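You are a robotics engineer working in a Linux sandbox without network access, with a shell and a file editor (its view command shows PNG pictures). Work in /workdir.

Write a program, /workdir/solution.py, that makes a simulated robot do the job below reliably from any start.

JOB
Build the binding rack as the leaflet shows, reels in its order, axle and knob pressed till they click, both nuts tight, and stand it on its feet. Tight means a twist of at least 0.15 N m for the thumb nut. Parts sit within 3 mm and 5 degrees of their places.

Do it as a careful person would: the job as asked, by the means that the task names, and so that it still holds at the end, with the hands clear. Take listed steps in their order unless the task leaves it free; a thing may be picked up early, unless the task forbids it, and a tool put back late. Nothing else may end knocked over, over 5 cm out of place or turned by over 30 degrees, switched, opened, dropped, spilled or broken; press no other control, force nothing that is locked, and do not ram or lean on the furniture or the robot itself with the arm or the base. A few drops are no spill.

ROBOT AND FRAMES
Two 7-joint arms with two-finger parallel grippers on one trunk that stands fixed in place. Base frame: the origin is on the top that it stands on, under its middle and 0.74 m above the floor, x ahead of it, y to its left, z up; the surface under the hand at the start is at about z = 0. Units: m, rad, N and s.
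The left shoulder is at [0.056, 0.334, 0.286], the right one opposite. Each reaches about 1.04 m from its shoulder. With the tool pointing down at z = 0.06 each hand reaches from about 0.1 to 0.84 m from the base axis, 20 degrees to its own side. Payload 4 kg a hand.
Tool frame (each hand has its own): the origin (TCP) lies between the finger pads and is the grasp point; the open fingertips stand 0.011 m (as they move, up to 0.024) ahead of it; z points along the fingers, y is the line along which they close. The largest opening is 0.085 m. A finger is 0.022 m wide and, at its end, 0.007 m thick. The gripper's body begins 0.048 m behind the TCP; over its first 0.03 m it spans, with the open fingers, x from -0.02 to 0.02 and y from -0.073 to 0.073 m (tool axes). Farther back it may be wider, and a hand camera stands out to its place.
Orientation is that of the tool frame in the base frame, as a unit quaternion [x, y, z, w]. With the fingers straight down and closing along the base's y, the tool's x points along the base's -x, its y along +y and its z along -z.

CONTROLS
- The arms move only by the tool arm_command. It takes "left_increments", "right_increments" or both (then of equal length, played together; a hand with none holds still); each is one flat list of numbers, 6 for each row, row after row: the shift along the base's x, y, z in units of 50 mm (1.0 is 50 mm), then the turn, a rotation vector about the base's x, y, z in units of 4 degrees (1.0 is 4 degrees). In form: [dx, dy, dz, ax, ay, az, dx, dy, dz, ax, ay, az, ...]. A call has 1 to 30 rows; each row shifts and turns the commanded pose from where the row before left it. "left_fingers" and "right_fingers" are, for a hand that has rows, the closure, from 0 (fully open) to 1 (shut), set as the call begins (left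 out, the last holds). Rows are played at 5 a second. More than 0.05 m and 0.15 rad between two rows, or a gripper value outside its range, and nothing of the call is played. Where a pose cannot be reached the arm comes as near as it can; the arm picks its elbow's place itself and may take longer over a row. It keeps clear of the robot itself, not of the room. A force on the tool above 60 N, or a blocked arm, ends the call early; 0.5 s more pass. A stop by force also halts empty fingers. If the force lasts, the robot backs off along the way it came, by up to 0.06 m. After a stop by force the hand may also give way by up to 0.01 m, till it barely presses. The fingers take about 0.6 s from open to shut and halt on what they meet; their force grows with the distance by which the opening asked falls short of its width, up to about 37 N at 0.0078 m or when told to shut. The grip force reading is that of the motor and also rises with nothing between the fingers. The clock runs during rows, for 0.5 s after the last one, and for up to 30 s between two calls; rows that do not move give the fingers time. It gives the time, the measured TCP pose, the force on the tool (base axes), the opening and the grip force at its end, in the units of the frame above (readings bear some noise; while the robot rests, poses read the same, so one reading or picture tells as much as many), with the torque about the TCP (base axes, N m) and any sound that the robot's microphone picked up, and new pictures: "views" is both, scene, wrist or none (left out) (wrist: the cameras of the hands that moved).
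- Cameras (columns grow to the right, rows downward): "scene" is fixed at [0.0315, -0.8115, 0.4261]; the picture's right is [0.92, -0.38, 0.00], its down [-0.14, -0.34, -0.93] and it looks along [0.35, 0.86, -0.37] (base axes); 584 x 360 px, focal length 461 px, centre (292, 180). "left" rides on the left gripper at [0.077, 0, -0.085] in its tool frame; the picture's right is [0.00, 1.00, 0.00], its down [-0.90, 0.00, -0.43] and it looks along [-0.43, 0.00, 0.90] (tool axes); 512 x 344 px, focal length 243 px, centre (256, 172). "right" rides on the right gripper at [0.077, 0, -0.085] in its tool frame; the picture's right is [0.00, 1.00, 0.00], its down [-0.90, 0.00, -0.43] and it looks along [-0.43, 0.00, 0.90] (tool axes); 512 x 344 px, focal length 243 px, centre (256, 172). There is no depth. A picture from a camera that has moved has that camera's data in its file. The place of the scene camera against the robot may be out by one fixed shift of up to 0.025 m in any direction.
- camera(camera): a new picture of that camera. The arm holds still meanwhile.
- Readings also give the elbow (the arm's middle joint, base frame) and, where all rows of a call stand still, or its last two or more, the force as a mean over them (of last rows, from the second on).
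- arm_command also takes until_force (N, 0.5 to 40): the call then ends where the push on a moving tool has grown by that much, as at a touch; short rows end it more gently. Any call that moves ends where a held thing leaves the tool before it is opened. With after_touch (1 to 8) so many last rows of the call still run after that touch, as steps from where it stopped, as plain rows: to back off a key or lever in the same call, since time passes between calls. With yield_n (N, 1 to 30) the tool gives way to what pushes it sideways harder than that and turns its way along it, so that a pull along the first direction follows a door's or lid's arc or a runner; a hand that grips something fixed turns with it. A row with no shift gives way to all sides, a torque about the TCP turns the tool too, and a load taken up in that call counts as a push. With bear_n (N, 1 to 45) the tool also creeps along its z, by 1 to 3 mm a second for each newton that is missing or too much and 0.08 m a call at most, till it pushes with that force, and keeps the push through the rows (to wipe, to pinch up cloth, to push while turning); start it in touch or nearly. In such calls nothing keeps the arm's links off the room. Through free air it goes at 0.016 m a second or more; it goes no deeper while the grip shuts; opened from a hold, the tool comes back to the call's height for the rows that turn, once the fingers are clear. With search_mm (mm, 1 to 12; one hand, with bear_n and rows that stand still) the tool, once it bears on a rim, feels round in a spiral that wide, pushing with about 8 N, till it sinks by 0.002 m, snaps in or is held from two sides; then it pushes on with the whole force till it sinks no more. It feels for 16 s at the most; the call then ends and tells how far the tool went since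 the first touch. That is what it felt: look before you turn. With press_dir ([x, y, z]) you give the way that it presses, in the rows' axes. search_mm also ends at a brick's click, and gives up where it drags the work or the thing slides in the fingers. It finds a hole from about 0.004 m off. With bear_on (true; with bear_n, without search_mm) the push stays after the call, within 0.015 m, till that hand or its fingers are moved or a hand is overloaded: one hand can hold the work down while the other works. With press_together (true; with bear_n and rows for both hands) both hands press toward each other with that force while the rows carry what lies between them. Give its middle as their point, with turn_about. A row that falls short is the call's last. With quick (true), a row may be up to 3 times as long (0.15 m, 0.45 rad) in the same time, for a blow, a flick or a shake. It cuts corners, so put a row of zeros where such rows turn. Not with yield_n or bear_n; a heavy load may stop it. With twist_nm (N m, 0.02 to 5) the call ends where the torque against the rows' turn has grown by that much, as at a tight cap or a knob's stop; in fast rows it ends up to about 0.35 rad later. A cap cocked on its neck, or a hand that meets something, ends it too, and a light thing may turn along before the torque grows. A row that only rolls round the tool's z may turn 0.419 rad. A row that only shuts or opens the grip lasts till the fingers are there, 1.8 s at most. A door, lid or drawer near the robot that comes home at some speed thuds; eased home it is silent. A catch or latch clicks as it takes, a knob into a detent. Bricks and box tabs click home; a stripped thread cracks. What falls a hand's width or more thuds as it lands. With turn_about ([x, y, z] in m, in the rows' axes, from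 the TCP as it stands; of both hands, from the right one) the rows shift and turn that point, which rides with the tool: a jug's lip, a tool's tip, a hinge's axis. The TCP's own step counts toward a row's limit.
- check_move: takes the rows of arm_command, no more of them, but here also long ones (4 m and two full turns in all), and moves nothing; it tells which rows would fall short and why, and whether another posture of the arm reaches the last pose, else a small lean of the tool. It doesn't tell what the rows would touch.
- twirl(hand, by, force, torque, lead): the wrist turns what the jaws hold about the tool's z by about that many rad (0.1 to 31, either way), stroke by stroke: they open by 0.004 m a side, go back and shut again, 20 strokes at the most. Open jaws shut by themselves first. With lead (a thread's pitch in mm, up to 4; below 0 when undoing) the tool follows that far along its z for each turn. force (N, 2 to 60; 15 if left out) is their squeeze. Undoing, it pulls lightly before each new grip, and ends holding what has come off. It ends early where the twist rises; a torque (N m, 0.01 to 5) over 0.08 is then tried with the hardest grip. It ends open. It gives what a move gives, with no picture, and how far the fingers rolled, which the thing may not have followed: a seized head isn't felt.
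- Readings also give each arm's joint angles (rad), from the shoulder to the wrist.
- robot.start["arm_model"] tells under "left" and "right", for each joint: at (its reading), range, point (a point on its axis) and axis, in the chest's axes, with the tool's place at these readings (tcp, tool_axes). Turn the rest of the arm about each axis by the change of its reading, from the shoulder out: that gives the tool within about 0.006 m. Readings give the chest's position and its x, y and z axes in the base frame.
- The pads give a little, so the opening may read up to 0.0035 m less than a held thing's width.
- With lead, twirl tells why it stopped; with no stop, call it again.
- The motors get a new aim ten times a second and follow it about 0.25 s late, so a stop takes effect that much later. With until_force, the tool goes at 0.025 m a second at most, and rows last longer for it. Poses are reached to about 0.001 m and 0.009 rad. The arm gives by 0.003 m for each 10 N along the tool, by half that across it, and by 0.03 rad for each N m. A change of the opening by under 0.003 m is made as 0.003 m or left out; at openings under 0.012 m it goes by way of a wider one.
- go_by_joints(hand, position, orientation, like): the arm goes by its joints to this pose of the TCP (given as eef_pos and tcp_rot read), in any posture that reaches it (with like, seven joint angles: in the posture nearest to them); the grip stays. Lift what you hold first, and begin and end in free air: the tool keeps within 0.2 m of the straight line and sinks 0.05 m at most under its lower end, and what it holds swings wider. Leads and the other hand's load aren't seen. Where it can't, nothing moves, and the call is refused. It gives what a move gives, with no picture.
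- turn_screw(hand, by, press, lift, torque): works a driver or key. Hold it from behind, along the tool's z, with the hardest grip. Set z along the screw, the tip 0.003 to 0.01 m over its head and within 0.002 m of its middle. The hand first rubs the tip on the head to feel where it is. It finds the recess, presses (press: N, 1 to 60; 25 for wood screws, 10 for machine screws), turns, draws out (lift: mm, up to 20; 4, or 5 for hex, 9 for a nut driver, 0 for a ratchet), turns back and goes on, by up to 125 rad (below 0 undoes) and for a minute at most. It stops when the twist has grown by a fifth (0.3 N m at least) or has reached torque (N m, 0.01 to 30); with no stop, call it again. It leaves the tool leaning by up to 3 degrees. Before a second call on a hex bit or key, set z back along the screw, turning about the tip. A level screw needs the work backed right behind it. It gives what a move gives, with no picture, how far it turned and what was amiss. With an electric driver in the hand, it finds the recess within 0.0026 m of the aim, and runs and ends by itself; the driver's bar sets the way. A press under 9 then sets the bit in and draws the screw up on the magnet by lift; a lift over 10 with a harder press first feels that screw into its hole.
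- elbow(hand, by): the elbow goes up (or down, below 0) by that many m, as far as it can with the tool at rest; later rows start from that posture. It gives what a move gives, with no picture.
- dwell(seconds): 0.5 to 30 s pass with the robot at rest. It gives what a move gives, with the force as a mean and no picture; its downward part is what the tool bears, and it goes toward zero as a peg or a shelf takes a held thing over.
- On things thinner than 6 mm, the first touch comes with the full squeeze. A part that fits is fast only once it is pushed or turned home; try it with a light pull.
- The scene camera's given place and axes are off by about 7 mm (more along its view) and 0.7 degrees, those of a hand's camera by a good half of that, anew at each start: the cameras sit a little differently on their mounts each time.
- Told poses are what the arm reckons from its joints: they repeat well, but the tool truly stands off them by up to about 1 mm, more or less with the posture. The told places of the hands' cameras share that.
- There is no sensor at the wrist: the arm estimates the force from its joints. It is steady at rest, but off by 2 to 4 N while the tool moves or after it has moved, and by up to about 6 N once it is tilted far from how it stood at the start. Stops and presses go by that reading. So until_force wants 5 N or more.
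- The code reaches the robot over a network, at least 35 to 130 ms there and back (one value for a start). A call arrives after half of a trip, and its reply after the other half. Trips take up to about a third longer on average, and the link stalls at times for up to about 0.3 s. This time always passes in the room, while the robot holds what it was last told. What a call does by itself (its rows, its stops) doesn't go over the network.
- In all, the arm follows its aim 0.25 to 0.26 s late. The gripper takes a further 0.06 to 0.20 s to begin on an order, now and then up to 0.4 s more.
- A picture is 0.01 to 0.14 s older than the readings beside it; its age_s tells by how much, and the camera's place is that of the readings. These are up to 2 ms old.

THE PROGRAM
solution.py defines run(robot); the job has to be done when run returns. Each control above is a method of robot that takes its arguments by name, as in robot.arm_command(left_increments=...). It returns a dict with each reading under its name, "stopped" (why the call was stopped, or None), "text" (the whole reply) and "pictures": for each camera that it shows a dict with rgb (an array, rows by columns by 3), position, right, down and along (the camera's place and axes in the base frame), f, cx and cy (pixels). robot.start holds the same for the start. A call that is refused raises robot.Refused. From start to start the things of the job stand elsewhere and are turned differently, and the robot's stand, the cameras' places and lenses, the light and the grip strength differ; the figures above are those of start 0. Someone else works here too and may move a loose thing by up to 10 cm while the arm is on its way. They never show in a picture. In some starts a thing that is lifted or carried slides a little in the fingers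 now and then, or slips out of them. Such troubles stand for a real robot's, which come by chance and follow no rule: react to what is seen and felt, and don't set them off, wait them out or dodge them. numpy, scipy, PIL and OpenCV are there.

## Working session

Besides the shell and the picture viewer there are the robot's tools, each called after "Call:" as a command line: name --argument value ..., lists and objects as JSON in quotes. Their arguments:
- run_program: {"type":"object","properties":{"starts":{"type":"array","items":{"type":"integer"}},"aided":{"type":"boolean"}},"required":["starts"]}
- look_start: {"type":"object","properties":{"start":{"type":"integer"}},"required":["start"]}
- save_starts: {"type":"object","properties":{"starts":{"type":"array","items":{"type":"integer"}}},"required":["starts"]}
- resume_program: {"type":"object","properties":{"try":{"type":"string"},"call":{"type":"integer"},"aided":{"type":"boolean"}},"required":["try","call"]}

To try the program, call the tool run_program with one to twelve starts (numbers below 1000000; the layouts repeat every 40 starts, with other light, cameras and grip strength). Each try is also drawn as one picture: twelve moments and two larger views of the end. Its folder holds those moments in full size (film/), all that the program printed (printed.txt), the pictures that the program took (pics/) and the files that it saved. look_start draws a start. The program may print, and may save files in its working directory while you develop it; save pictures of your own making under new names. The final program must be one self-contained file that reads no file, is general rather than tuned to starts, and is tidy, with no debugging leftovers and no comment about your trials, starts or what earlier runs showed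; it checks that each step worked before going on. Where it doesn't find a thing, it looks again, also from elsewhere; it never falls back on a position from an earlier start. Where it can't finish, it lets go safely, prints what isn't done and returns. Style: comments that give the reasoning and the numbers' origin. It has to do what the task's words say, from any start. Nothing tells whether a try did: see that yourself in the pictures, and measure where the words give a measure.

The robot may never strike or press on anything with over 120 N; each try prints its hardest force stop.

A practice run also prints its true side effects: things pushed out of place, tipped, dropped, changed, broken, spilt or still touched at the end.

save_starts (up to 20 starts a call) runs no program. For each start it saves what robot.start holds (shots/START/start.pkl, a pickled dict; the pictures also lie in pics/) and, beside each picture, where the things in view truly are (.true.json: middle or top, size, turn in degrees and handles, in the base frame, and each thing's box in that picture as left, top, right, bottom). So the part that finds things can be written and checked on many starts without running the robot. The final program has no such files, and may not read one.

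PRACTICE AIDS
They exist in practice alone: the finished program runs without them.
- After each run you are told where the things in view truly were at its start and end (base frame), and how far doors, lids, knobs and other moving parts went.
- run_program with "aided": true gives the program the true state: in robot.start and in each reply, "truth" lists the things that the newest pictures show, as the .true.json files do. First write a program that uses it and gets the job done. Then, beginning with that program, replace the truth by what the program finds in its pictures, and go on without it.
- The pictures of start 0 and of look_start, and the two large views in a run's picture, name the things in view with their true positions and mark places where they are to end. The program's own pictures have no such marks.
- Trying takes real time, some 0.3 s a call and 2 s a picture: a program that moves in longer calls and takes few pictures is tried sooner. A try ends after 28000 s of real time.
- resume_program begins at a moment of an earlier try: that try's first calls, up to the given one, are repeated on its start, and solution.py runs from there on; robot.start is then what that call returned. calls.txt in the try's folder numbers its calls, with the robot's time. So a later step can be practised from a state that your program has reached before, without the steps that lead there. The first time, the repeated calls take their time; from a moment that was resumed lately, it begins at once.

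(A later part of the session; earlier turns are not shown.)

```bash
cd /workdir && cat src/g_find.py
```

```text
# ---------------------------------------------------------------- finding things by colour
CELL = 0.002


def balanced(view):
    """The picture with the bench's grey set to 100, whatever the light and the colour cast."""
    _, saturation, bright = hsv(view.smooth[:200:4, ::4])
    grey = view.smooth[:200:4, ::4][(saturation < 0.25) & (bright > 50) & (bright < 200)]
    return view.smooth * (100 / np.median(grey, axis=0) if len(grey) > 200 else 0.85).astype(np.float32)


class Map:
    """A patch of the bench from above, at height z: the median of the views that see it.

    What stands higher shows at another place in each view, and so drops out.
    """

    def __init__(self, views, low, high, z, hiding):
        self.grid = plane_grid(np.arange(low[0], high[0], CELL), np.arange(low[1], high[1], CELL), z)
        size, hiding, layers = self.grid.shape[1::-1], spheres_of(hiding), []
        coarse = cv2.resize(self.grid, (size[0] // 4, size[1] // 4), interpolation=cv2.INTER_AREA)
        for view in views:
            layers.append(view.sample(self.grid, balanced(view)))
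            layers[-1][cv2.resize(view.sees(coarse, hiding).astype(np.float32), size) < 0.99] = np.inf
        layers = np.sort(layers, axis=0)
        count = np.isfinite(layers).sum(0, keepdims=True)
        self.seen = count[0, :, :, 0] > 0
        self.rgb = sum(np.take_along_axis(layers, k.clip(0), 0)[0] for k in ((count - 1) // 2, count // 2)) / 2
        self.rgb[~self.seen] = 100
        self.hue, self.saturation, self.bright = hsv(self.rgb)

    def mean(self, values, stencil):
        """Mean of values under a stencil laid on each cell, and the share of it that is seen."""
        def under(a):
            return cv2.filter2D(a.astype(np.float32), -1, (stencil / stencil.sum()).astype(np.float32),
                                borderType=cv2.BORDER_CONSTANT)
        share = under(self.seen)
        return under(values * self.seen) / np.maximum(share, 0.01), share

    def match(self, values, inside, outside):
        """How much more of values lies inside a shape than round it; 0 where little is seen."""
        (within, share), (around, _) = self.mean(values, inside), self.mean(values, outside)
        return (within - around) * np.clip(share / 0.8, 0, 1)

    def looks_like(self, thing):
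        """How much each cell has the colour of this thing, from 0 to 1."""
        if thing.kind in BOARDS:
            return (self.hue > 15) & (self.hue < 39) & (self.saturation > 0.3) & (self.saturation < 0.75)
        if thing.kind == 'reel':
            return has_colour(self.hue, self.saturation, thing.colour)
        return np.minimum(np.abs(np.log(self.against_bench())).max(2) / 0.35, 1)

    def against_bench(self):
        """Each cell's colour over that of the bench round it, which may lie in shadow."""
        rgb = self.rgb.clip(1, 255)
        return rgb / cv2.medianBlur(rgb.astype(np.uint8), 29)

    def peaks(self, score, least):
        """Cells of the local best scores, the best first."""
        top, cells = (score == cv2.dilate(score, np.ones((21, 21)))) & (score > least), []
        for cell in sorted(zip(*np.nonzero(top)), key=lambda cell: -score[cell]):
            if all(np.hypot(*np.subtract(cell, better)) > 10 for better in cells):
                cells.append(cell)
        return cells


def ring(inner, outer):
    reach = int(outer / CELL)
    distance = np.hypot(*np.mgrid[-reach:reach + 1, -reach:reach + 1]) * CELL
    return (distance >= inner) & (distance <= outer)


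def resting_poses(kind, fallen=False):
    """A thing's attitudes on the bench, over the origin. A fallen one has its own x up."""
    if kind in BOARDS:
        return [lying(0 * Z, yaw) for yaw in np.radians(np.arange(0, 180 if kind == 'holder' else 360, 6))]
    if not fallen:
        return [Pose()]
    radius, height, _ = TURNED[kind]
    side = Pose((height / 2, 0, radius + 0.002 * (kind == 'axle')), turn(Y, -np.pi / 2))
    return [lying(0 * Z, yaw) @ side
            for yaw in np.radians(np.arange(0, 360 if kind in ONE_WAY else 180, 4 if height > 0.05 else 15))]


def flipped(pose, thing):
    """A turned part's pose with its ends swapped; what is its own x stays."""
    return pose @ Pose(thing.height * Z, turn(X, np.pi))


def find_shapes(bench, model, poses, least):
    """Places where the bench shows a thing's shape and colour: (score, thing), the best first."""
    if model.kind in BOARDS:
        shape = BOARDS[model.kind][0]
    else:
        shape = np.vstack([circle(TURNED[model.kind][0], 16, z * Z)[0] for z in (0, model.height)])
    values, reach = bench.looks_like(model), 75
    best, best_pose = np.zeros(values.shape, np.float32), np.zeros(values.shape, int)
    for k, pose in enumerate(poses):
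        corners = np.round(pose.at(shape)[:, 1::-1] / CELL + reach).astype(np.int32)
        inside = np.zeros((2 * reach + 1,) * 2, np.uint8)
        cv2.fillPoly(inside, [corners if model.kind in BOARDS else cv2.convexHull(corners)], 1)
        score = bench.match(values, inside, cv2.dilate(inside, ring(0, 0.016).astype(np.uint8)) - inside)
        best_pose[score > best] = k
        best = np.maximum(best, score)
    return [(best[cell], Thing(model.kind, poses[best_pose[cell]].moved(flat(bench.grid[cell])), model.colour))
            for cell in bench.peaks(best, least)]


def has_colour(hue, saturation, colour):
    return (np.abs(hue - REEL_HUES[colour]) < {'red': 13, 'yellow': 9}.get(colour, 25)) & (saturation > 0.3)


def find_reels(bench):
    found = []
    for colour in REEL_HUES:
        score = bench.match(has_colour(bench.hue, bench.saturation, colour), ring(0.008, 0.027), ring(0.042, 0.054))
        found += [(score[cell], Thing('reel', lying(flat(bench.grid[cell])), colour))
                  for cell in bench.peaks(score, 0.6)]
    return found


def find_small_parts(bench):
    """Spacers, nuts and the knob: spots that differ from the bench round them.

    Against the bench, brass has at least 1.5 times as much green as blue. A spacer has
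    at least 1.14 times as much red as green, and the knob is just dark.
    """
    ratio = bench.against_bench()
    score = bench.match(bench.looks_like(Thing('spacer', Pose())), ring(0, 0.011), ring(0.021, 0.029))
    tints = np.dstack([bench.mean(ratio[..., k], ring(0, 0.010))[0] for k in range(3)])
    found = []
    for cell in bench.peaks(score, 0.6):
        red, green, blue = tints[cell]
        if green > 1.35 * blue or green < 0.75:
            kind = 'nut' if green > 1.35 * blue else 'spacer' if red > 1.075 * green else 'knob'
            found.append((score[cell], Thing(kind, lying(flat(bench.grid[cell])))))
    return found


def find_leaflet(views, corner):
    """Slide the sheet's border along the wall ahead till it is white inside and darker outside."""
    places = plane_grid(corner[0] - np.arange(0.15, 0.30, 0.006),
                        corner[1] - np.arange(0.2, BENCH_WIDTH - 0.2, 0.006)).reshape(-1, 3)
    points, out = border(SHEET_SHAPE, 0.03)
    score = np.zeros(len(places))
    for view in views:
        white = balanced(view).min(2)
        inside, outside = (view.sample(places[:, None] + SHEET.at(points + k * out), white) for k in (-0.007, 0.007))
        score += np.clip(inside - outside, -40, 40).mean(1)
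    return Thing('leaflet', lying(places[score.argmax()]))


def read_leaflet(views, leaflet):
    """The reels' colours in their order, or None if the views leave any doubt."""
    sheet, colours = leaflet.pose @ SHEET, list(REEL_HUES)
    spots = sheet.at(np.array(LEAFLET_REELS)[:, None] + [(0, y, 0) for y in (-0.006, 0, 0.006)])
    votes = np.zeros((4, 4))
    for view in views:
        hue, saturation, _ = hsv(view.sample(spots, balanced(view)))
        seen = view.sees(spots) & (sheet.local(view.camera.p)[2] > 0.1)
        for k, colour in enumerate(colours):
            votes[:, k] += (seen & has_colour(hue, saturation + 0.05, colour)).sum(1)
    first, second = np.sort(votes)[:, :-3:-1].T
    if len(set(votes.argmax(1))) == 4 and (first >= 3 + 2 * second).all():
        return [colours[k] for k in votes.argmax(1)]
    return None


def support(views, thing, scene):
    """The share of a thing's outline that lies on edges just where it is thought to be."""
    with supposing(thing, thing.pose):
        count, share = fit(views, [thing], scene, play=ON_BENCH.clip(max=0.001), reaches=(2.5,))[0]
    return share * min(1, count / 12)


def room_taken(thing, others, gap=0.0):
    """Whether a thing would stand where one of these things, or sets of spheres, is."""
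    own = spheres_of([thing, *thing.riders])
    cloud = np.vstack([o if isinstance(o, np.ndarray) else o.balls() for o in others] + [np.zeros((0, 4))])
    apart = np.linalg.norm(own[:, None, :3] - cloud[:, :3], axis=2) - own[:, 3:] - cloud[:, 3]
    return bool((apart < gap).any())


def detect(views, low, high, kinds, known, robot_parts, least=0.55):
    """Things of these kinds that stand on the bench between two corners, besides the known.

    Colour proposes them; they count once their outline fits. The likeliest come first.
    """
    tall = [t for t in known if t.height > 0.05 or t.kind in ('frame', 'leaflet')]
    proposals = []
    if kinds & {'cheek', 'holder', 'reel'}:
        bench = Map(views, low, high, 0.015, tall)
        proposals += find_reels(bench) if 'reel' in kinds else []
        for kind in sorted(kinds & {'cheek', 'holder'}):
            proposals += find_shapes(bench, Thing(kind, Pose()), resting_poses(kind), 0.66)
    if kinds & {'spacer', 'nut', 'knob'}:
        proposals += find_small_parts(Map(views, low, high, 0.008, tall))
    found = {}
    for score, thing in sorted(proposals, key=lambda proposal: -proposal[0]):
        if not room_taken(thing, [*known, *found, robot_parts], -0.012):
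            count, share = fit(views, [thing], known, reaches=(6, 4, 3, 2))[0]
            if count >= 12 and share >= least:
                found[thing] = score * share
    return sorted(found, key=lambda thing: -found[thing])


class Sighting:
    """Where a missing thing seems to be, with a score from 0 to 1."""

    def __init__(self, score, thing, askew):
        self.score, self.askew = score, askew
        self.carrier, self.seat, self.middle = thing.carrier, thing.seat, thing.middle

    def near(self, others, distance=0.015):
        return any(np.linalg.norm(self.middle - other.middle) < distance for other in others)


def distinct(sightings):
    """The best sighting at each place, the best first."""
    kept = []
    for sighting in sorted(sightings, key=lambda sighting: -sighting.score):
        if not sighting.near(kept):
            kept.append(sighting)
    return kept


class Search:
    """Looks for one missing thing between two corners, besides the known ones.

    It may have been moved, or have fallen and ended in any attitude, on or against anything.
    """

    # Ranges of hue, saturation and brightness (the bench has 100); the second is for glare.
    BROWN = [((-10, 0.18, 0), (25, 1, 92)), ((-20, 0.1, 0), (20, 1, 110))]
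    LOOKS = {'spacer': BROWN, 'sleeve': BROWN, 'knob': [((-60, 0, 0), (360, 0.3, 62))],
             'nut': [((25, 0.58, 20), (65, 1, np.inf)), ((37, 0.35, 20), (65, 1, np.inf))]}

    def __init__(self, views, low, high, thing, known, robot_parts):
        self.views, self.low, self.high, self.thing, self.known = views, low, high, thing, known
        self.cloud = np.vstack([spheres_of(known), robot_parts])
        self.masks = [self.mask(view) for view in views if thing.kind in (*self.LOOKS, 'reel')]

    def mask(self, view):
        """Where a picture has the thing's colour, with bores and glints filled in."""
        colours = np.dstack(list(hsv(balanced(view))))
        if self.thing.kind == 'reel':
            mask = has_colour(colours[..., 0], colours[..., 1], self.thing.colour)
        else:
            mask = np.any([((colours >= low) & (colours <= high)).all(2) for low, high in self.LOOKS[self.thing.kind]], 0)
        return np.pad(cv2.morphologyEx(mask.astype(np.float32), cv2.MORPH_CLOSE, np.ones((7, 7)))[1:-1, 1:-1], 1)

    def votes(self, spheres):
        """For each sphere, how many views see its near side, and how many of those show the thing's colour there."""
        middles, radii = spheres[:, :3], spheres[:, 3:]
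        seen = np.array([view.sees(middles + radii * unit(view.camera.p - middles), self.cloud) for view in self.views])
        shows = np.array([view.sample(middles[None], mask)[0] > 0.5 for view, mask in zip(self.views, self.masks)])
        return seen.sum(0), (seen & shows).sum(0)

    def rate(self, play, reaches):
        """Fit the thing from where it is; gives how well its outline and colour show there, from 0 to 1."""
        count, score = fit(self.views, [self.thing], self.known + self.thing.riders, play, reaches=reaches)[0]
        if self.masks:
            seen, coloured = self.votes(self.thing.balls())
            score *= 0.5 + min(coloured.sum() / max(seen.sum(), 1), 0.5)
        return score * min(count / 20, 1)

    def seated(self, carrier, seat):
        """A sighting for the thing on one of its seats."""
        thing, before = self.thing, (self.thing.carrier, self.thing.seat)
        thing.put_on(carrier, seat)
        refit(self.views, carrier, self.known)
        with supposing(thing, thing.pose):
            score = self.rate(ON_BENCH.clip(max=0.001), (3, 2))
        sighting = Sighting(score, thing, False)
        thing.put_on(*before)
        return sighting

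    def loose(self, guesses, play):
        """Sightings, fitted from these poses, in which the thing could lie at rest."""
        thing, found, free = self.thing, [], play is ANYHOW
        for pose, reaches in itertools.product(guesses, ((4, 3, 2), (10, 6, 4, 3, 2))):
            with supposing(thing, pose):
                # With all that freedom, an outline has to fit clearly better to count.
                score = self.rate(play, reaches) - 0.1 * free
                lowest = (cores(thing.balls()) @ (0, 0, 1, -1)).min()
                if lowest > -0.002 and not room_taken(thing, [cores(self.cloud)], -0.004):
                    propless = free and not room_taken(thing, [self.cloud], 0.004)
                    found.append(Sighting(score - 0.15 * propless, thing, free or lowest > 0.009))
        return found

    def ground(self, points, below):
        """The height of what lies under each of some points, of all that is lower than below."""
        cloud = self.cloud[self.cloud[:, 2] < below]
        under = np.linalg.norm(points[:, None, :2] - cloud[:, :2], axis=2) < cloud[:, 3]
        return (under * (cloud[:, 2] + cloud[:, 3] - 0.0015)).max(1, initial=0)

    def on_bench(self):
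        """Poses, upright or fallen, in which the bench shows about the thing's shape."""
        thing, poses = self.thing, []
        bench = Map(self.views, self.low, self.high, min(TURNED.get(thing.kind, [BOARD])[0], 0.015), self.known)
        for fallen in {'axle': [True]}.get(thing.kind, [False] + [True] * (thing.kind in TURNED)):
            poses += [found.pose for _, found in find_shapes(bench, thing, resting_poses(thing.kind, fallen), 0.25)][:5]
        # Its shape does not tell its ends apart; its outline does.
        return poses + [flipped(pose, thing) for pose in poses if thing.kind in ONE_WAY]

    def propped(self, pose):
        """A level pose of a long part, tilted to rest as low as it can on what it lies across."""
        half, axis = self.thing.height / 2, pose.R[:, 2]
        middle, along, slopes = pose.at(half * Z), np.linspace(-half, half, 41), np.linspace(-0.4, 0.4, 161)
        lifts = (self.ground(middle + np.outer(along, axis), 0.03) - np.outer(slopes, along)).max(1)
        return Pose(middle + lifts.min() * Z, swing(axis, axis + slopes[lifts.argmin()] * Z)) @ pose.moved(-middle)

    def coloured_points(self):
        """Points 4 mm apart, on the bench or on something, that have the thing's colour in most
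        views that see them. A fourth column has a weight, which is 1 where all those views agree."""
        tree, found = cKDTree(self.cloud[:, :3]), [np.zeros((0, 4))]
        size = min(max(2 * TURNED[self.thing.kind][0], self.thing.height), 0.06)
        for z in np.arange(0.002, TIP_Z + 0.02, 0.004):
            grid = plane_grid(*(np.arange(*ends, 0.004) for ends in zip(self.low, self.high)), z)
            points = grid[sum(view.sample(grid, mask) for view, mask in zip(self.views, self.masks)) > 1.5]
            distance, nearest = tree.query(points)
            gap = distance - self.cloud[nearest, 3]
            points = points[(gap > 0) & (np.minimum(gap, z) < size)][:20000]
            if len(points):
                seen, coloured = self.votes(balls(points, 0))
                share = coloured / np.maximum(seen, 1)
                found.append(np.column_stack([points, share ** 3])[(coloured >= 2) & (share > 0.6)])
        return np.vstack(found)

    def anywhere(self):
        """Poses in which the thing covers the most coloured points, at up to five places.

        Pairs of points suggest its middle and, for a sleeve, its axis. A short part is
        tried in all attitudes.
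        """
        (radius, height, _), rng = TURNED[self.thing.kind], np.random.default_rng(0)
        attitudes = [Z] + [unit(level(a) + up * Z) for up, step, end in ((1, 60, 360), (0, 45, 180))
                           for a in np.radians(np.arange(0, end, step))]
        attitudes += [-axis for axis in attitudes if self.thing.kind in ONE_WAY]
        left, poses = self.coloured_points(), []
        left = left[::1 + len(left) // 4000]
        for _ in range(5):
            if len(left) < 8:
                break
            points, weights = left[:, :3], left[:, 3]
            a, b = rng.choice(points, (2, 50000), p=weights / weights.sum())
            pairs = np.flatnonzero(np.linalg.norm(a - b, axis=1) < max(height, radius))[:800]
            offsets, axes = points - (a + b)[pairs, None] / 2, unit((a - b)[pairs] + 1e-6 * Z)
            along = np.einsum('npi,ni->np', offsets, axes)
            across = np.sqrt(np.maximum((offsets ** 2).sum(2) - along ** 2, 0))
            beyond = np.maximum(np.abs(along) - max(height / 2, radius), across - radius)
            k = ((beyond < 0) @ weights).argmax()
            middle = np.average(points, 0, weights * (beyond[k] < 0.002))
            poses += [Pose(middle - height / 2 * axis, swing(Z, axis + 1e-6 * X))
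                      for axis in ([axes[k]] if height > 0.05 else attitudes)]
            left = left[beyond[k] > 0.008]
        return poses

    def levelled(self, sighting):
        """The upright and the fallen pose nearest to a sighting, on the bench or on what is under it."""
        kind, axis, middle = self.thing.kind, sighting.seat.R[:, 2], sighting.middle
        poses = []
        for fallen in (False, True):
            rests = resting_poses(kind, fallen)
            rest = max(rests + [flipped(rest, self.thing) for rest in rests], key=lambda rest: rest.R[:, 2] @ axis)
            poses += [rest.moved(flat(middle) + z * Z) for z in {0, *self.ground(middle[None], middle[2] - 0.008)}]
        return poses

    def sightings(self, places):
        """Where the thing may be, the best first. places are likely ones, as (carrier or None, seat)."""
        thing = self.thing
        seated = [self.seated(*place) for place in places if place[0]]
        guesses = [seat for carrier, seat in places if not carrier] + self.on_bench()
        found = self.loose(guesses, ON_BENCH)
        if all(sighting.score < 0.85 for sighting in seated + found) and thing.kind not in ('frame', 'holder'):
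            guesses += [self.propped(pose) for pose in guesses if thing.height > 0.05 and abs(pose.R[2, 2]) < 0.5]
            free = distinct(self.loose(guesses + (self.anywhere() if self.masks else []), ANYHOW))[:3]
            found += free + self.loose([pose for one in free if thing.kind in TURNED for pose in self.levelled(one)], ON_BENCH)
        # What seems to lie loose right at one of the seats does sit there.
        for sighting in found:
            if sighting.near(seated, 0.006):
                nearest = min(seated, key=lambda one: np.linalg.norm(one.middle - sighting.middle))
                nearest.score = max(nearest.score, sighting.score)
        return [sighting for sighting in distinct(seated + found) if sighting.score > least_share(thing) - 0.1]


def identify(views, corner, robot_parts):
    """All things of the job in a set of views, or None; calibrates the cameras on the way."""
    low, high = corner - (BENCH_DEPTH, BENCH_WIDTH), corner - 0.005
    leaflet = find_leaflet(views, corner)
    fit(views, [leaflet], [], reaches=(10, 6, 4))
    large = detect(views, low, high, {'reel', 'cheek', 'holder'}, [leaflet], robot_parts, least=0)
    if sorted(t.name for t in large) != sorted(['cheek', 'cheek', 'holder'] + [c + ' reel' for c in REEL_HUES]):
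        return None
    fit(views, large, large + [leaflet], reaches=(8, 6, 4, 3), calibrate=True)
    if fit(views, [leaflet], [], play=ON_BENCH.clip(min=0.002), reaches=(5, 3, 2))[0][1] < 0.5:
        return None
    # Of the two cheeks, the frame is the one with rods.
    frame = max((t for t in large if t.kind == 'cheek'), key=lambda cheek: sum(
        support(views, Thing('rod', cheek.pose @ Pose(rod)), [leaflet]) for rod in RODS))
    frame.kind = frame.name = 'frame'
    # The holder's board looks the same both ways round; the parts on it do not.
    holder = next(t for t in large if t.kind == 'holder')
    holder.pose = max((holder.pose @ lying(0 * Z, yaw) for yaw in (0, np.pi)), key=lambda pose: sum(
        support(views, Thing(kind, pose @ seat), [leaflet]) for kind, seat in HOLDER_SEATS))
    for kind, seat in HOLDER_SEATS:
        Thing(kind, seat).put_on(holder, seat)
    things = [leaflet] + large + holder.riders
    found = detect(views, low, high, {'spacer', 'nut', 'knob'}, things, robot_parts)
    small = [t for kind, count in SMALL_PARTS.items() for t in [t for t in found if t.kind == kind][:count]]
    if len(small) < sum(SMALL_PARTS.values()):
        return None
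    fit(views, large + small, things + small, reaches=(4, 3, 2, 2), calibrate=True)
    return things + small
```

```bash
cd /workdir && cat src/h_look.py src/e_motion.py
```

```text
# ------------------------------------------------------------------- keeping track of things
# A tour of the bench: hand, the point looked at, and the camera's heading in degrees. The
# headings differ widely, which is what tells a camera's mount error from a thing's place.
# The right arm goes first, since the left one may stand close by a wall not yet seen.
TOUR = [('right', (0.42, 0.10), -90), ('right', (0.18, -0.15), 0), ('right', (0.30, -0.45), 90),
        ('right', (0.48, -0.25), -135), ('left', (0.33, 0.0), 90), ('left', (0.13, 0.22), 0),
        ('left', (0.48, 0.36), -90), ('left', (0.20, 0.50), -45)]
# Play in the fingers, in level axes with y along their closing. Mostly a thing sits as it was
# taken, which is known better than one view can tell. Its weight can pull it some way down
# the pads, and a knock can shift or turn it between them.
SNUG = np.array([0.0006, 0.0004, 0.0006, 0.005, 0.012, 0.005])
SLID = np.array([0.0008, 0.0005, 0.005, 0.005, 0.015, 0.005])
KNOCKED = np.array([0.005, 0.0005, 0.005, 0.005, 0.15, 0.005])


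class Lookout(Hands):
    """Finds the things of the job, and finds them again."""

    def __init__(self, robot):
        super().__init__(robot)
        self.order, self.homes = None, {}
        self.fixtures = np.vstack([MAST] + [arm.column for arm in self.arms.values()])

    def all(self, kind):
        return [thing for thing in self.things if thing.kind == kind]

    def look_at(self, hand, point, side, distance=0.52):
        """A view of a point on the bench from about this heading, or None if out of reach."""
        point = np.append(np.minimum(point[:2], self.corner - 0.12), 0)
        sides = side + np.radians([0, 20, -20, 40, -40, 70, -70])
        options = [(cost + 8 * more, poses, tag) for more in (0, 0.06)
                   for cost, poses, tag in self.view_options(point, distance + more, sides, (0.0, 0.25))]
        return self.look(hand) if self.reach(self.ways(hand, options)) else None

    def survey(self):
        """Find the walls and all things, read the leaflet, and calibrate the cameras."""
        views = [self.view(hand, self.robot.start['pictures'][hand]) for hand in HANDS]
        for shift in ((0, 0), (-0.06, 0.06), (0.06, -0.06)):
            for hand, point, side in TOUR:
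                self.corner = np.array([old if new is None else new
                                        for old, new in zip(self.corner, find_corner(views))])
                view = self.look_at(hand, np.add(point, shift), np.radians(side) + 8 * shift[0])
                views += [view] if view else []
            self.things = identify(views, self.corner, self.fixtures) or []
            self.order = self.things and read_leaflet(views, self.all('leaflet')[0])
            if self.order:
                break
            # Something may have been moved meanwhile, so the next tour counts alone.
            views = views[-1:]
        else:
            raise Trouble('not all parts were found, or the leaflet could not be read')
        self.floor = 0.0
        self.find_homes()

    def find_homes(self):
        """Each hand waits high up on its own side, as far out as the wall allows."""
        for hand, sign in zip(HANDS, (1, -1)):
            options = [(10 * k / 8, [Pose(self.arms[hand].shoulder * (1, 1, 0) + 0.25 * level(a) + 0.45 * Z,
                                          tool_axes(a))], None)
                       for k, a in enumerate(sign * np.radians(np.arange(45, -46, -15)))]
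            self.homes[hand] = self.ways(hand, options, others=np.zeros((0, 4)))[0]

    def at_home(self, hand):
        """The arm's spheres when it is out of the other one's way."""
        return self.arms[hand].body(self.homes[hand].q, self.opening(hand))

    def go_home(self, hand):
        if np.abs(self.joints(hand) - self.homes[hand].q).max() > 0.3 and not self.reach([self.homes[hand]]):
            raise Trouble(f'the {hand} arm found no way back')

    def measure(self, view, thing):
        """Correct the pose of a thing that is not held; None if it is out of view."""
        found = refit([view], thing, self.things)
        if found is False:
            # It may have gone with what it sits on.
            thing.lost = (thing.carrier or thing).lost = True
            raise Trouble(f'the {thing.name} is no longer where it was')
        return found

    def measure_hold(self, view, hand):
        """Correct the pose of the held thing in the fingers, where it shows."""
        thing, tool = self.held[hand], self.pose(hand)
        guesses = ([(thing.pose, SNUG, 0.07)] + [(thing.pose.raised(-dz), SLID, 0.07) for dz in (0, 0.006, 0.012)]
                   + [(thing.pose, KNOCKED, 0.2)])
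        refit([view], thing, [], guesses, lying(tool.p, heading(tool.R[:, 1]) + np.pi / 2))
        self.hold[hand] = tool.inverse() @ thing.pose

    def free_hands(self, point):
        """The empty hands, the one on this point's side first."""
        return [hand for hand in HANDS[::1 if point[1] > 0 else -1] if self.held[hand] is None]

    def look_round(self, point, distance, count=3):
        """Views of a point from headings that lie at least 60 degrees apart."""
        views = []
        for hand in self.free_hands(point):
            self.go_home(other(hand))
            self.set_opening(hand, FULL_OPENING)
            options = [(2 * abs(lean) + 8 * more, poses, None) for more in (0, 0.08) for lean in (0.0, 0.3, -0.3)
                       for _, poses, _ in self.view_options(
                           point, distance + more, np.radians(np.arange(0, 360, 30)), [lean])]
            while len(views) < count:
                fresh = [option for option in options
                         if all(abs(wrap(option[1][0].yaw - view.tool.yaw)) > 1 for view in views)]
                if not self.reach(self.ways(hand, fresh)):
                    break
                views.append(self.look(hand))
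            if len(views) == count:
                break
        return views

    def searches(self, point, scopes):
        """Searches round a point, as views and the corners of what they cover.

        A scope is how far off the cameras stand and how far the search reaches, or None for the whole bench.
        """
        low, high = self.corner - (BENCH_DEPTH, BENCH_WIDTH), self.corner - 0.005
        for scope in scopes:
            if scope:
                distance, reach = scope
                views = self.look_round(np.append(point[:2].clip(low + 0.05, high - 0.05), point[2]), distance)
                yield views, (point[:2] - reach).clip(low, high - reach), (point[:2] + reach).clip(low + reach, high)
            else:
                views = []
                for hand, spot, side in TOUR:
                    hand = hand if self.held[hand] is None else other(hand)
                    self.go_home(other(hand))
                    views += filter(None, [self.look_at(hand, spot, np.radians(side), 0.46)])
                yield views, low, high

    def sightings(self, thing, places):
        """Yield sightings of a lost thing from ever wider searches.

        Shadows and corners can pass for a small part, so all but the clearest are rated anew from close by.
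        """
        def search(point, scopes, places):
            for views, low, high in self.searches(point, scopes):
                yield Search(views, low, high, thing, known, self.fixtures).sightings(places) if views else []

        known, seen = [t for t in self.things if not t.lost and t.carrier is not thing], []
        close = (0.34, 0.17) if thing.kind in (*BOARDS, 'axle') else (0.22, 0.09)
        last = np.append(thing.middle[:2], max([0.02] + [0.6 * seat.p[2] for carrier, seat in places if carrier]))
        for wide, sightings in enumerate(search(last, [(0.34, 0.17), (0.5, 0.4), None], places)):
            for far in sightings[:3]:
                if not wide and not far.askew and far.score > least_share(thing) + 0.33:
                    yield far
                elif not far.near(seen):
                    seen.append(far)
                    hints = [*places, (None, far.seat)] if not far.carrier and not far.askew else places
                    yield from next(search(far.middle, [close], hints))[:1]

    def stay_high(self):
        """While something tall is astray, the hands go straight up and then stay above it."""
        self.floor = OVER_ALL
        for hand in sorted(HANDS, key=lambda hand: -self.pose(hand).p[2]):
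            lowest = np.append(spheres_of(filter(None, [self.held[hand]]))[:, 2], self.pose(hand).p[2]).min() - 0.06
            if lowest < OVER_ALL:
                self.rows(hand, [[0, 0, (OVER_ALL - lowest) / 15, 0, 0, 0]] * 15)
                self.check_hold(hand)

    def find(self, thing, places=()):
        """Find a lost thing: at one of these places (carrier, seat), or anywhere."""
        if thing.kind in ('frame', 'holder', 'axle'):
            self.stay_high()
        thing.lost, found = True, []
        thing.put_on(None, thing.pose)
        for sighting in self.sightings(thing, places):
            found.append(sighting)
            if sighting.score > least_share(thing) + 0.17:
                break
        # Of doubtful sightings, those near its last place are likelier.
        best = max(found, key=lambda one: one.score - 0.2 * np.linalg.norm(flat(one.middle - thing.middle)), default=None)
        if not best or best.score < least_share(thing) - 0.05:
            raise Trouble(f'the {thing.name} is nowhere to be seen')
        thing.put_on(best.carrier, best.seat)
        thing.lost, thing.askew, self.floor = False, best.askew, 0.0


# ------------------------------------------------------------------------ moving the hands
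TOUCH = 7.0      # N; the force reading is off by up to 4 N while the arm moves


class Way:
    """A planned run of one hand through some poses, with its first and last posture."""

    def __init__(self, cost, hand, poses, q, q_end, tag):
        self.cost, self.hand, self.poses, self.q, self.q_end, self.tag = cost, hand, poses, q, q_end, tag


class Hands:
    """The robot's controls, with planning against what is known of the bench."""

    def __init__(self, robot):
        self.robot, self.reading = robot, robot.start
        self.arms = {hand: Arm(robot.start, hand) for hand in HANDS}
        self.mounts = {hand: np.zeros(6) for hand in HANDS}
        self.held = dict.fromkeys(HANDS)         # the thing in each hand
        self.hold = dict.fromkeys(HANDS)         # and its pose in the tool frame
        self.way_out = dict.fromkeys(HANDS)      # see withdraw()
        self.things = []
        self.heard = []
        # Until they are seen, the walls count as just clear of the arms, and all up to the
        # top of the axle as solid.
        reach = np.vstack([self.body(hand) for hand in HANDS])
        self.corner = (reach[:, :2] + reach[:, 3:]).max(0).clip(min=(0.64, 0.39))
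        self.floor = OVER_ALL

    # ---- state
    def pose(self, hand):
        return Pose(self.reading[hand + '_eef_pos'],
                    Rotation.from_quat(self.reading[hand + '_tcp_rot']).as_matrix())

    def joints(self, hand):
        return np.array(self.reading[hand + '_joint angles'])

    def opening(self, hand):
        return self.reading[hand + '_gripper_width']

    def force(self, hand):
        return np.array(self.reading[hand + '_ft_force'])

    def body(self, hand):
        return self.arms[hand].body(self.joints(hand), self.opening(hand))

    def call(self, control, **arguments):
        self.reading = getattr(self.robot, control)(**arguments)
        self.heard += [text[6:].strip() for text in self.reading['text'].splitlines()
                       if text.startswith('heard:')]
        for hand, thing in self.held.items():
            if thing is not None:
                thing.pose = self.pose(hand) @ self.hold[hand]
        return self.reading['stopped']

    def view(self, hand, picture):
        return View(picture, self.mounts[hand], self.pose(hand), self.opening(hand),
                    np.vstack([MAST, self.arms[hand].column, self.body(other(hand))]))

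    def look(self, hand):
        """A picture from this hand, once it has come to rest."""
        self.rest(hand)
        return self.view(hand, self.robot.camera(camera=hand)['pictures'][hand])

    # ---- straight moves
    def rows(self, hand, rows, **options):
        """Play rows of (shift, rotation vector); gives the reason if the call was stopped."""
        rows = np.reshape(rows, (-1, 6)) / np.repeat([0.05, np.radians(4)], 3)
        for first in range(0, len(rows), 30):
            options[hand + '_increments'] = rows[first:first + 30].ravel().tolist()
            stopped = self.call('arm_command', **options)
            if stopped:
                return stopped
        return None

    def rest(self, hand, rows=1, **options):
        return self.rows(hand, np.zeros((rows, 6)), **options)

    def move(self, hand, goal, step=0.02, touch=None):
        """Go straight to a pose. With touch (N), stop at such a push and tell if there was one."""
        now = self.pose(hand)
        change = np.append(goal.p - now.p, to_rotvec(goal.R @ now.R.T))
        shift, spin = now.distance(goal)
        count = int(max(shift / step, spin / 0.08)) + 1
        # Shorter first and last rows keep the lagging arm on the line and let it settle.
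        shares = np.r_[0.5, np.ones(count - 1), 0.35, 0.15] / count
        stopped = self.rows(hand, np.outer(shares, change), **({'until_force': touch} if touch else {}))
        self.check_hold(hand)
        if stopped and not (touch and 'as much as was asked' in stopped):
            raise Trouble(f'the {hand} hand was {stopped}')
        if not stopped and not touch and self.pose(hand).distance(goal)[0] > 0.004:
            # An arm that set out while pressing on something ends off by as much as it was sprung.
            if self.move(hand, goal, 0.005, TOUCH) or self.pose(hand).distance(goal)[0] > 0.006:
                raise Trouble(f'the {hand} hand fell short of its goal')
        return bool(stopped)

    def settle(self, hand, goal, point=(0, 0, 0)):
        """Go to a pose, and bring one point of the tool frame as near to its place as can be.

        The controller ignores changes of under about 1 mm, so each correction rides on a
        small hop. Against something in the way, corrections would only add up to a hard push.
        """
        free = self.force(hand)
        self.move(hand, goal)
        for _ in range(3):
            self.rest(hand)
            error = goal.at(point) - self.pose(hand).at(point)
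            if np.linalg.norm(error) < 0.0007 or np.linalg.norm(self.force(hand) - free) > TOUCH:
                break
            self.rows(hand, [[*(error + 0.0015 * Z), 0, 0, 0], [0, 0, -0.0015, 0, 0, 0]])

    def roll(self, hand, angle, step=0.4, **options):
        """Roll about the tool's z, in rows of at most step; gives the reason if it was stopped."""
        count = int(abs(angle) / step) + 1
        return self.rows(hand, [[0, 0, 0, *self.pose(hand).R[:, 2] * angle / count]] * count + [[0] * 6], **options)

    def press(self, hand):
        """Push down harder and harder, then ease off; tells whether there was a click.

        The arm is springy, so that a step of 2 mm adds about 5 N. Push fits take 45 N at most.
        """
        self.heard.clear()
        top, free, steps = self.pose(hand).p[2], self.force(hand)[2], 0
        while not self.clicked() and self.force(hand)[2] - free < 50 and steps < 20:
            if self.rows(hand, [[0, 0, -0.002, 0, 0, 0], [0] * 6]):
                return self.clicked()
            steps += 1
        spring = self.pose(hand).p[2] - (top - 0.002 * steps)
        self.rows(hand, [[0, 0, spring / 4, 0, 0, 0]] * 4 + [[0] * 6])
        return self.clicked()

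    def clicked(self):
        return any('snap' in sound or 'click' in sound for sound in self.heard)

    def set_opening(self, hand, opening):
        if abs(self.opening(hand) - opening) > 0.002 or opening == 0:
            self.rest(hand, **{hand + '_fingers': float(np.clip(1 - opening / FULL_OPENING, 0, 1))})

    def check_hold(self, hand):
        thing = self.held[hand]
        if thing is not None and self.opening(hand) < min(thing.gripped - 0.003, 0.7 * thing.gripped):
            self.held[hand] = None
            thing.lost = True
            raise Trouble(f'the {thing.name} slipped out of the {hand} hand')

    def withdraw(self, hand):
        """Leave close quarters by the way in: straight up to a height, then to a pose.

        Whoever takes the hand close to something notes these in way_out, with the opening
        for empty fingers, so that it also gets out when a step breaks off.
        """
        if self.way_out[hand]:
            opening, height, pose = self.way_out[hand]
            if self.held[hand] is None:
                self.set_opening(hand, opening)
            if self.pose(hand).p[2] < height - 0.003:
                self.move(hand, self.pose(hand).raised(height - self.pose(hand).p[2]), step=0.012)
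            self.move(hand, pose)
            self.way_out[hand] = None

    # ---- planning
    def room(self, hand, opening=None, load=None, mate=None, others=None, without=None, snug=False):
        """The obstacles for one arm.

        load is (thing, its pose in the tool frame), and mate the thing that it goes onto or
        comes off. others are spheres for the other arm, if that is not where it will be.
        without is a thing to leave out. With snug, the fingers keep no margin from things.
        """
        if load is None and self.held[hand] is not None:
            load = self.held[hand], self.hold[hand]
        gone = load[0] if load else without
        carried = [gone, *gone.riders] if gone else []
        mates = [t for t in ([mate, *mate.riders] if mate else []) if t not in carried]
        things = spheres_of(t for t in self.things if t not in carried + mates and not t.lost)
        return Room(self.arms[hand], cores(things) if snug else things,
                    np.vstack([MAST, self.body(other(hand)) if others is None else others]),
                    self.corner, self.floor, self.opening(hand) if opening is None else opening,
                    load[0].boxes(load[1]) if load else [], np.vstack([spheres_of(mates)] + [things] * snug))

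    def ways(self, hand, options, **room):
        """Plan options of (cost, poses, tag); gives each option's best Way, the best first."""
        ways = {}
        if options:
            for cost, k, *ends in self.room(hand, **room).postures([o[:2] for o in options], self.joints(hand)):
                _, poses, tag = options[k]
                across = max(0, poses[-1].p[1] * (-1 if hand == 'left' else 1))
                ways.setdefault(k, Way(cost + 4 * across, hand, poses, *ends, tag))
        return sorted(ways.values(), key=lambda way: way.cost)

    def travel(self, hand, q, tight=False):
        """Go by the joints to a posture; False if no way is found.

        Unless things are tight, the way gives everything a berth, the other arm a wide one.
        """
        room = self.room(hand, others=self.body(other(hand)) + (0, 0, 0, 0 if tight else 0.02))
        path = room.path(self.joints(hand), q, 0.004 if tight else 0.015)
        for node in path or []:
            self.move_joints(hand, self.joints(hand), node)
        return path is not None

    def move_joints(self, hand, q0, q1):
        """One straight move of the joints.

        go_by_joints takes a detour where the tool would stray 0.2 m from its line or sink
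        0.05 m under its lower end, and refuses some moves. So a move is halved till it keeps
        well within those bounds and is accepted; a short one can also be made in rows.
        """
        _, _, p, R = self.arms[hand].forward(np.linspace(q0, q1, 11))
        strays = np.linalg.norm(p - np.linspace(p[0], p[-1], 11), axis=1).max()
        if strays < 0.1 and p[:, 2].min() > min(p[0, 2], p[-1, 2]) - 0.025:
            try:
                stopped = self.call('go_by_joints', hand=hand, position=p[-1].tolist(), like=q1.tolist(),
                                    orientation=Rotation.from_matrix(R[-1]).as_quat().tolist())
            except self.robot.Refused:
                if np.abs(q1 - q0).max() < 0.25:
                    self.move(hand, Pose(p[-1], R[-1]))
                    return
            else:
                self.check_hold(hand)
                if stopped:
                    raise Trouble(f'the {hand} arm was {stopped}')
                return
        self.move_joints(hand, q0, (q0 + q1) / 2)
        self.move_joints(hand, (q0 + q1) / 2, q1)

    def reach(self, ways):
        """Go to the first pose of the best of these ways that a path leads to, if any."""
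        tries = [(way, False) for way in ways[:6]] + [(way, True) for way in ways[:2]]
        return next((way for way, tight in tries if self.travel(way.hand, way.q, tight)), None)

    def view_options(self, target, distance, sides, leans=(0.0,)):
        """Poses that put a point in the middle of the picture; the first side is preferred."""
        options = []
        for side, lean in itertools.product(sides, leans):
            R = tool_axes(side, lean)
            pose = Pose(target - R @ (CAMERA_AT + distance * CAMERA_ALONG), R)
            options.append((abs(wrap(side - sides[0])) + 2 * abs(lean - leans[0]), [pose], None))
        return options


def other(hand):
    return HANDS[1 - HANDS.index(hand)]
```

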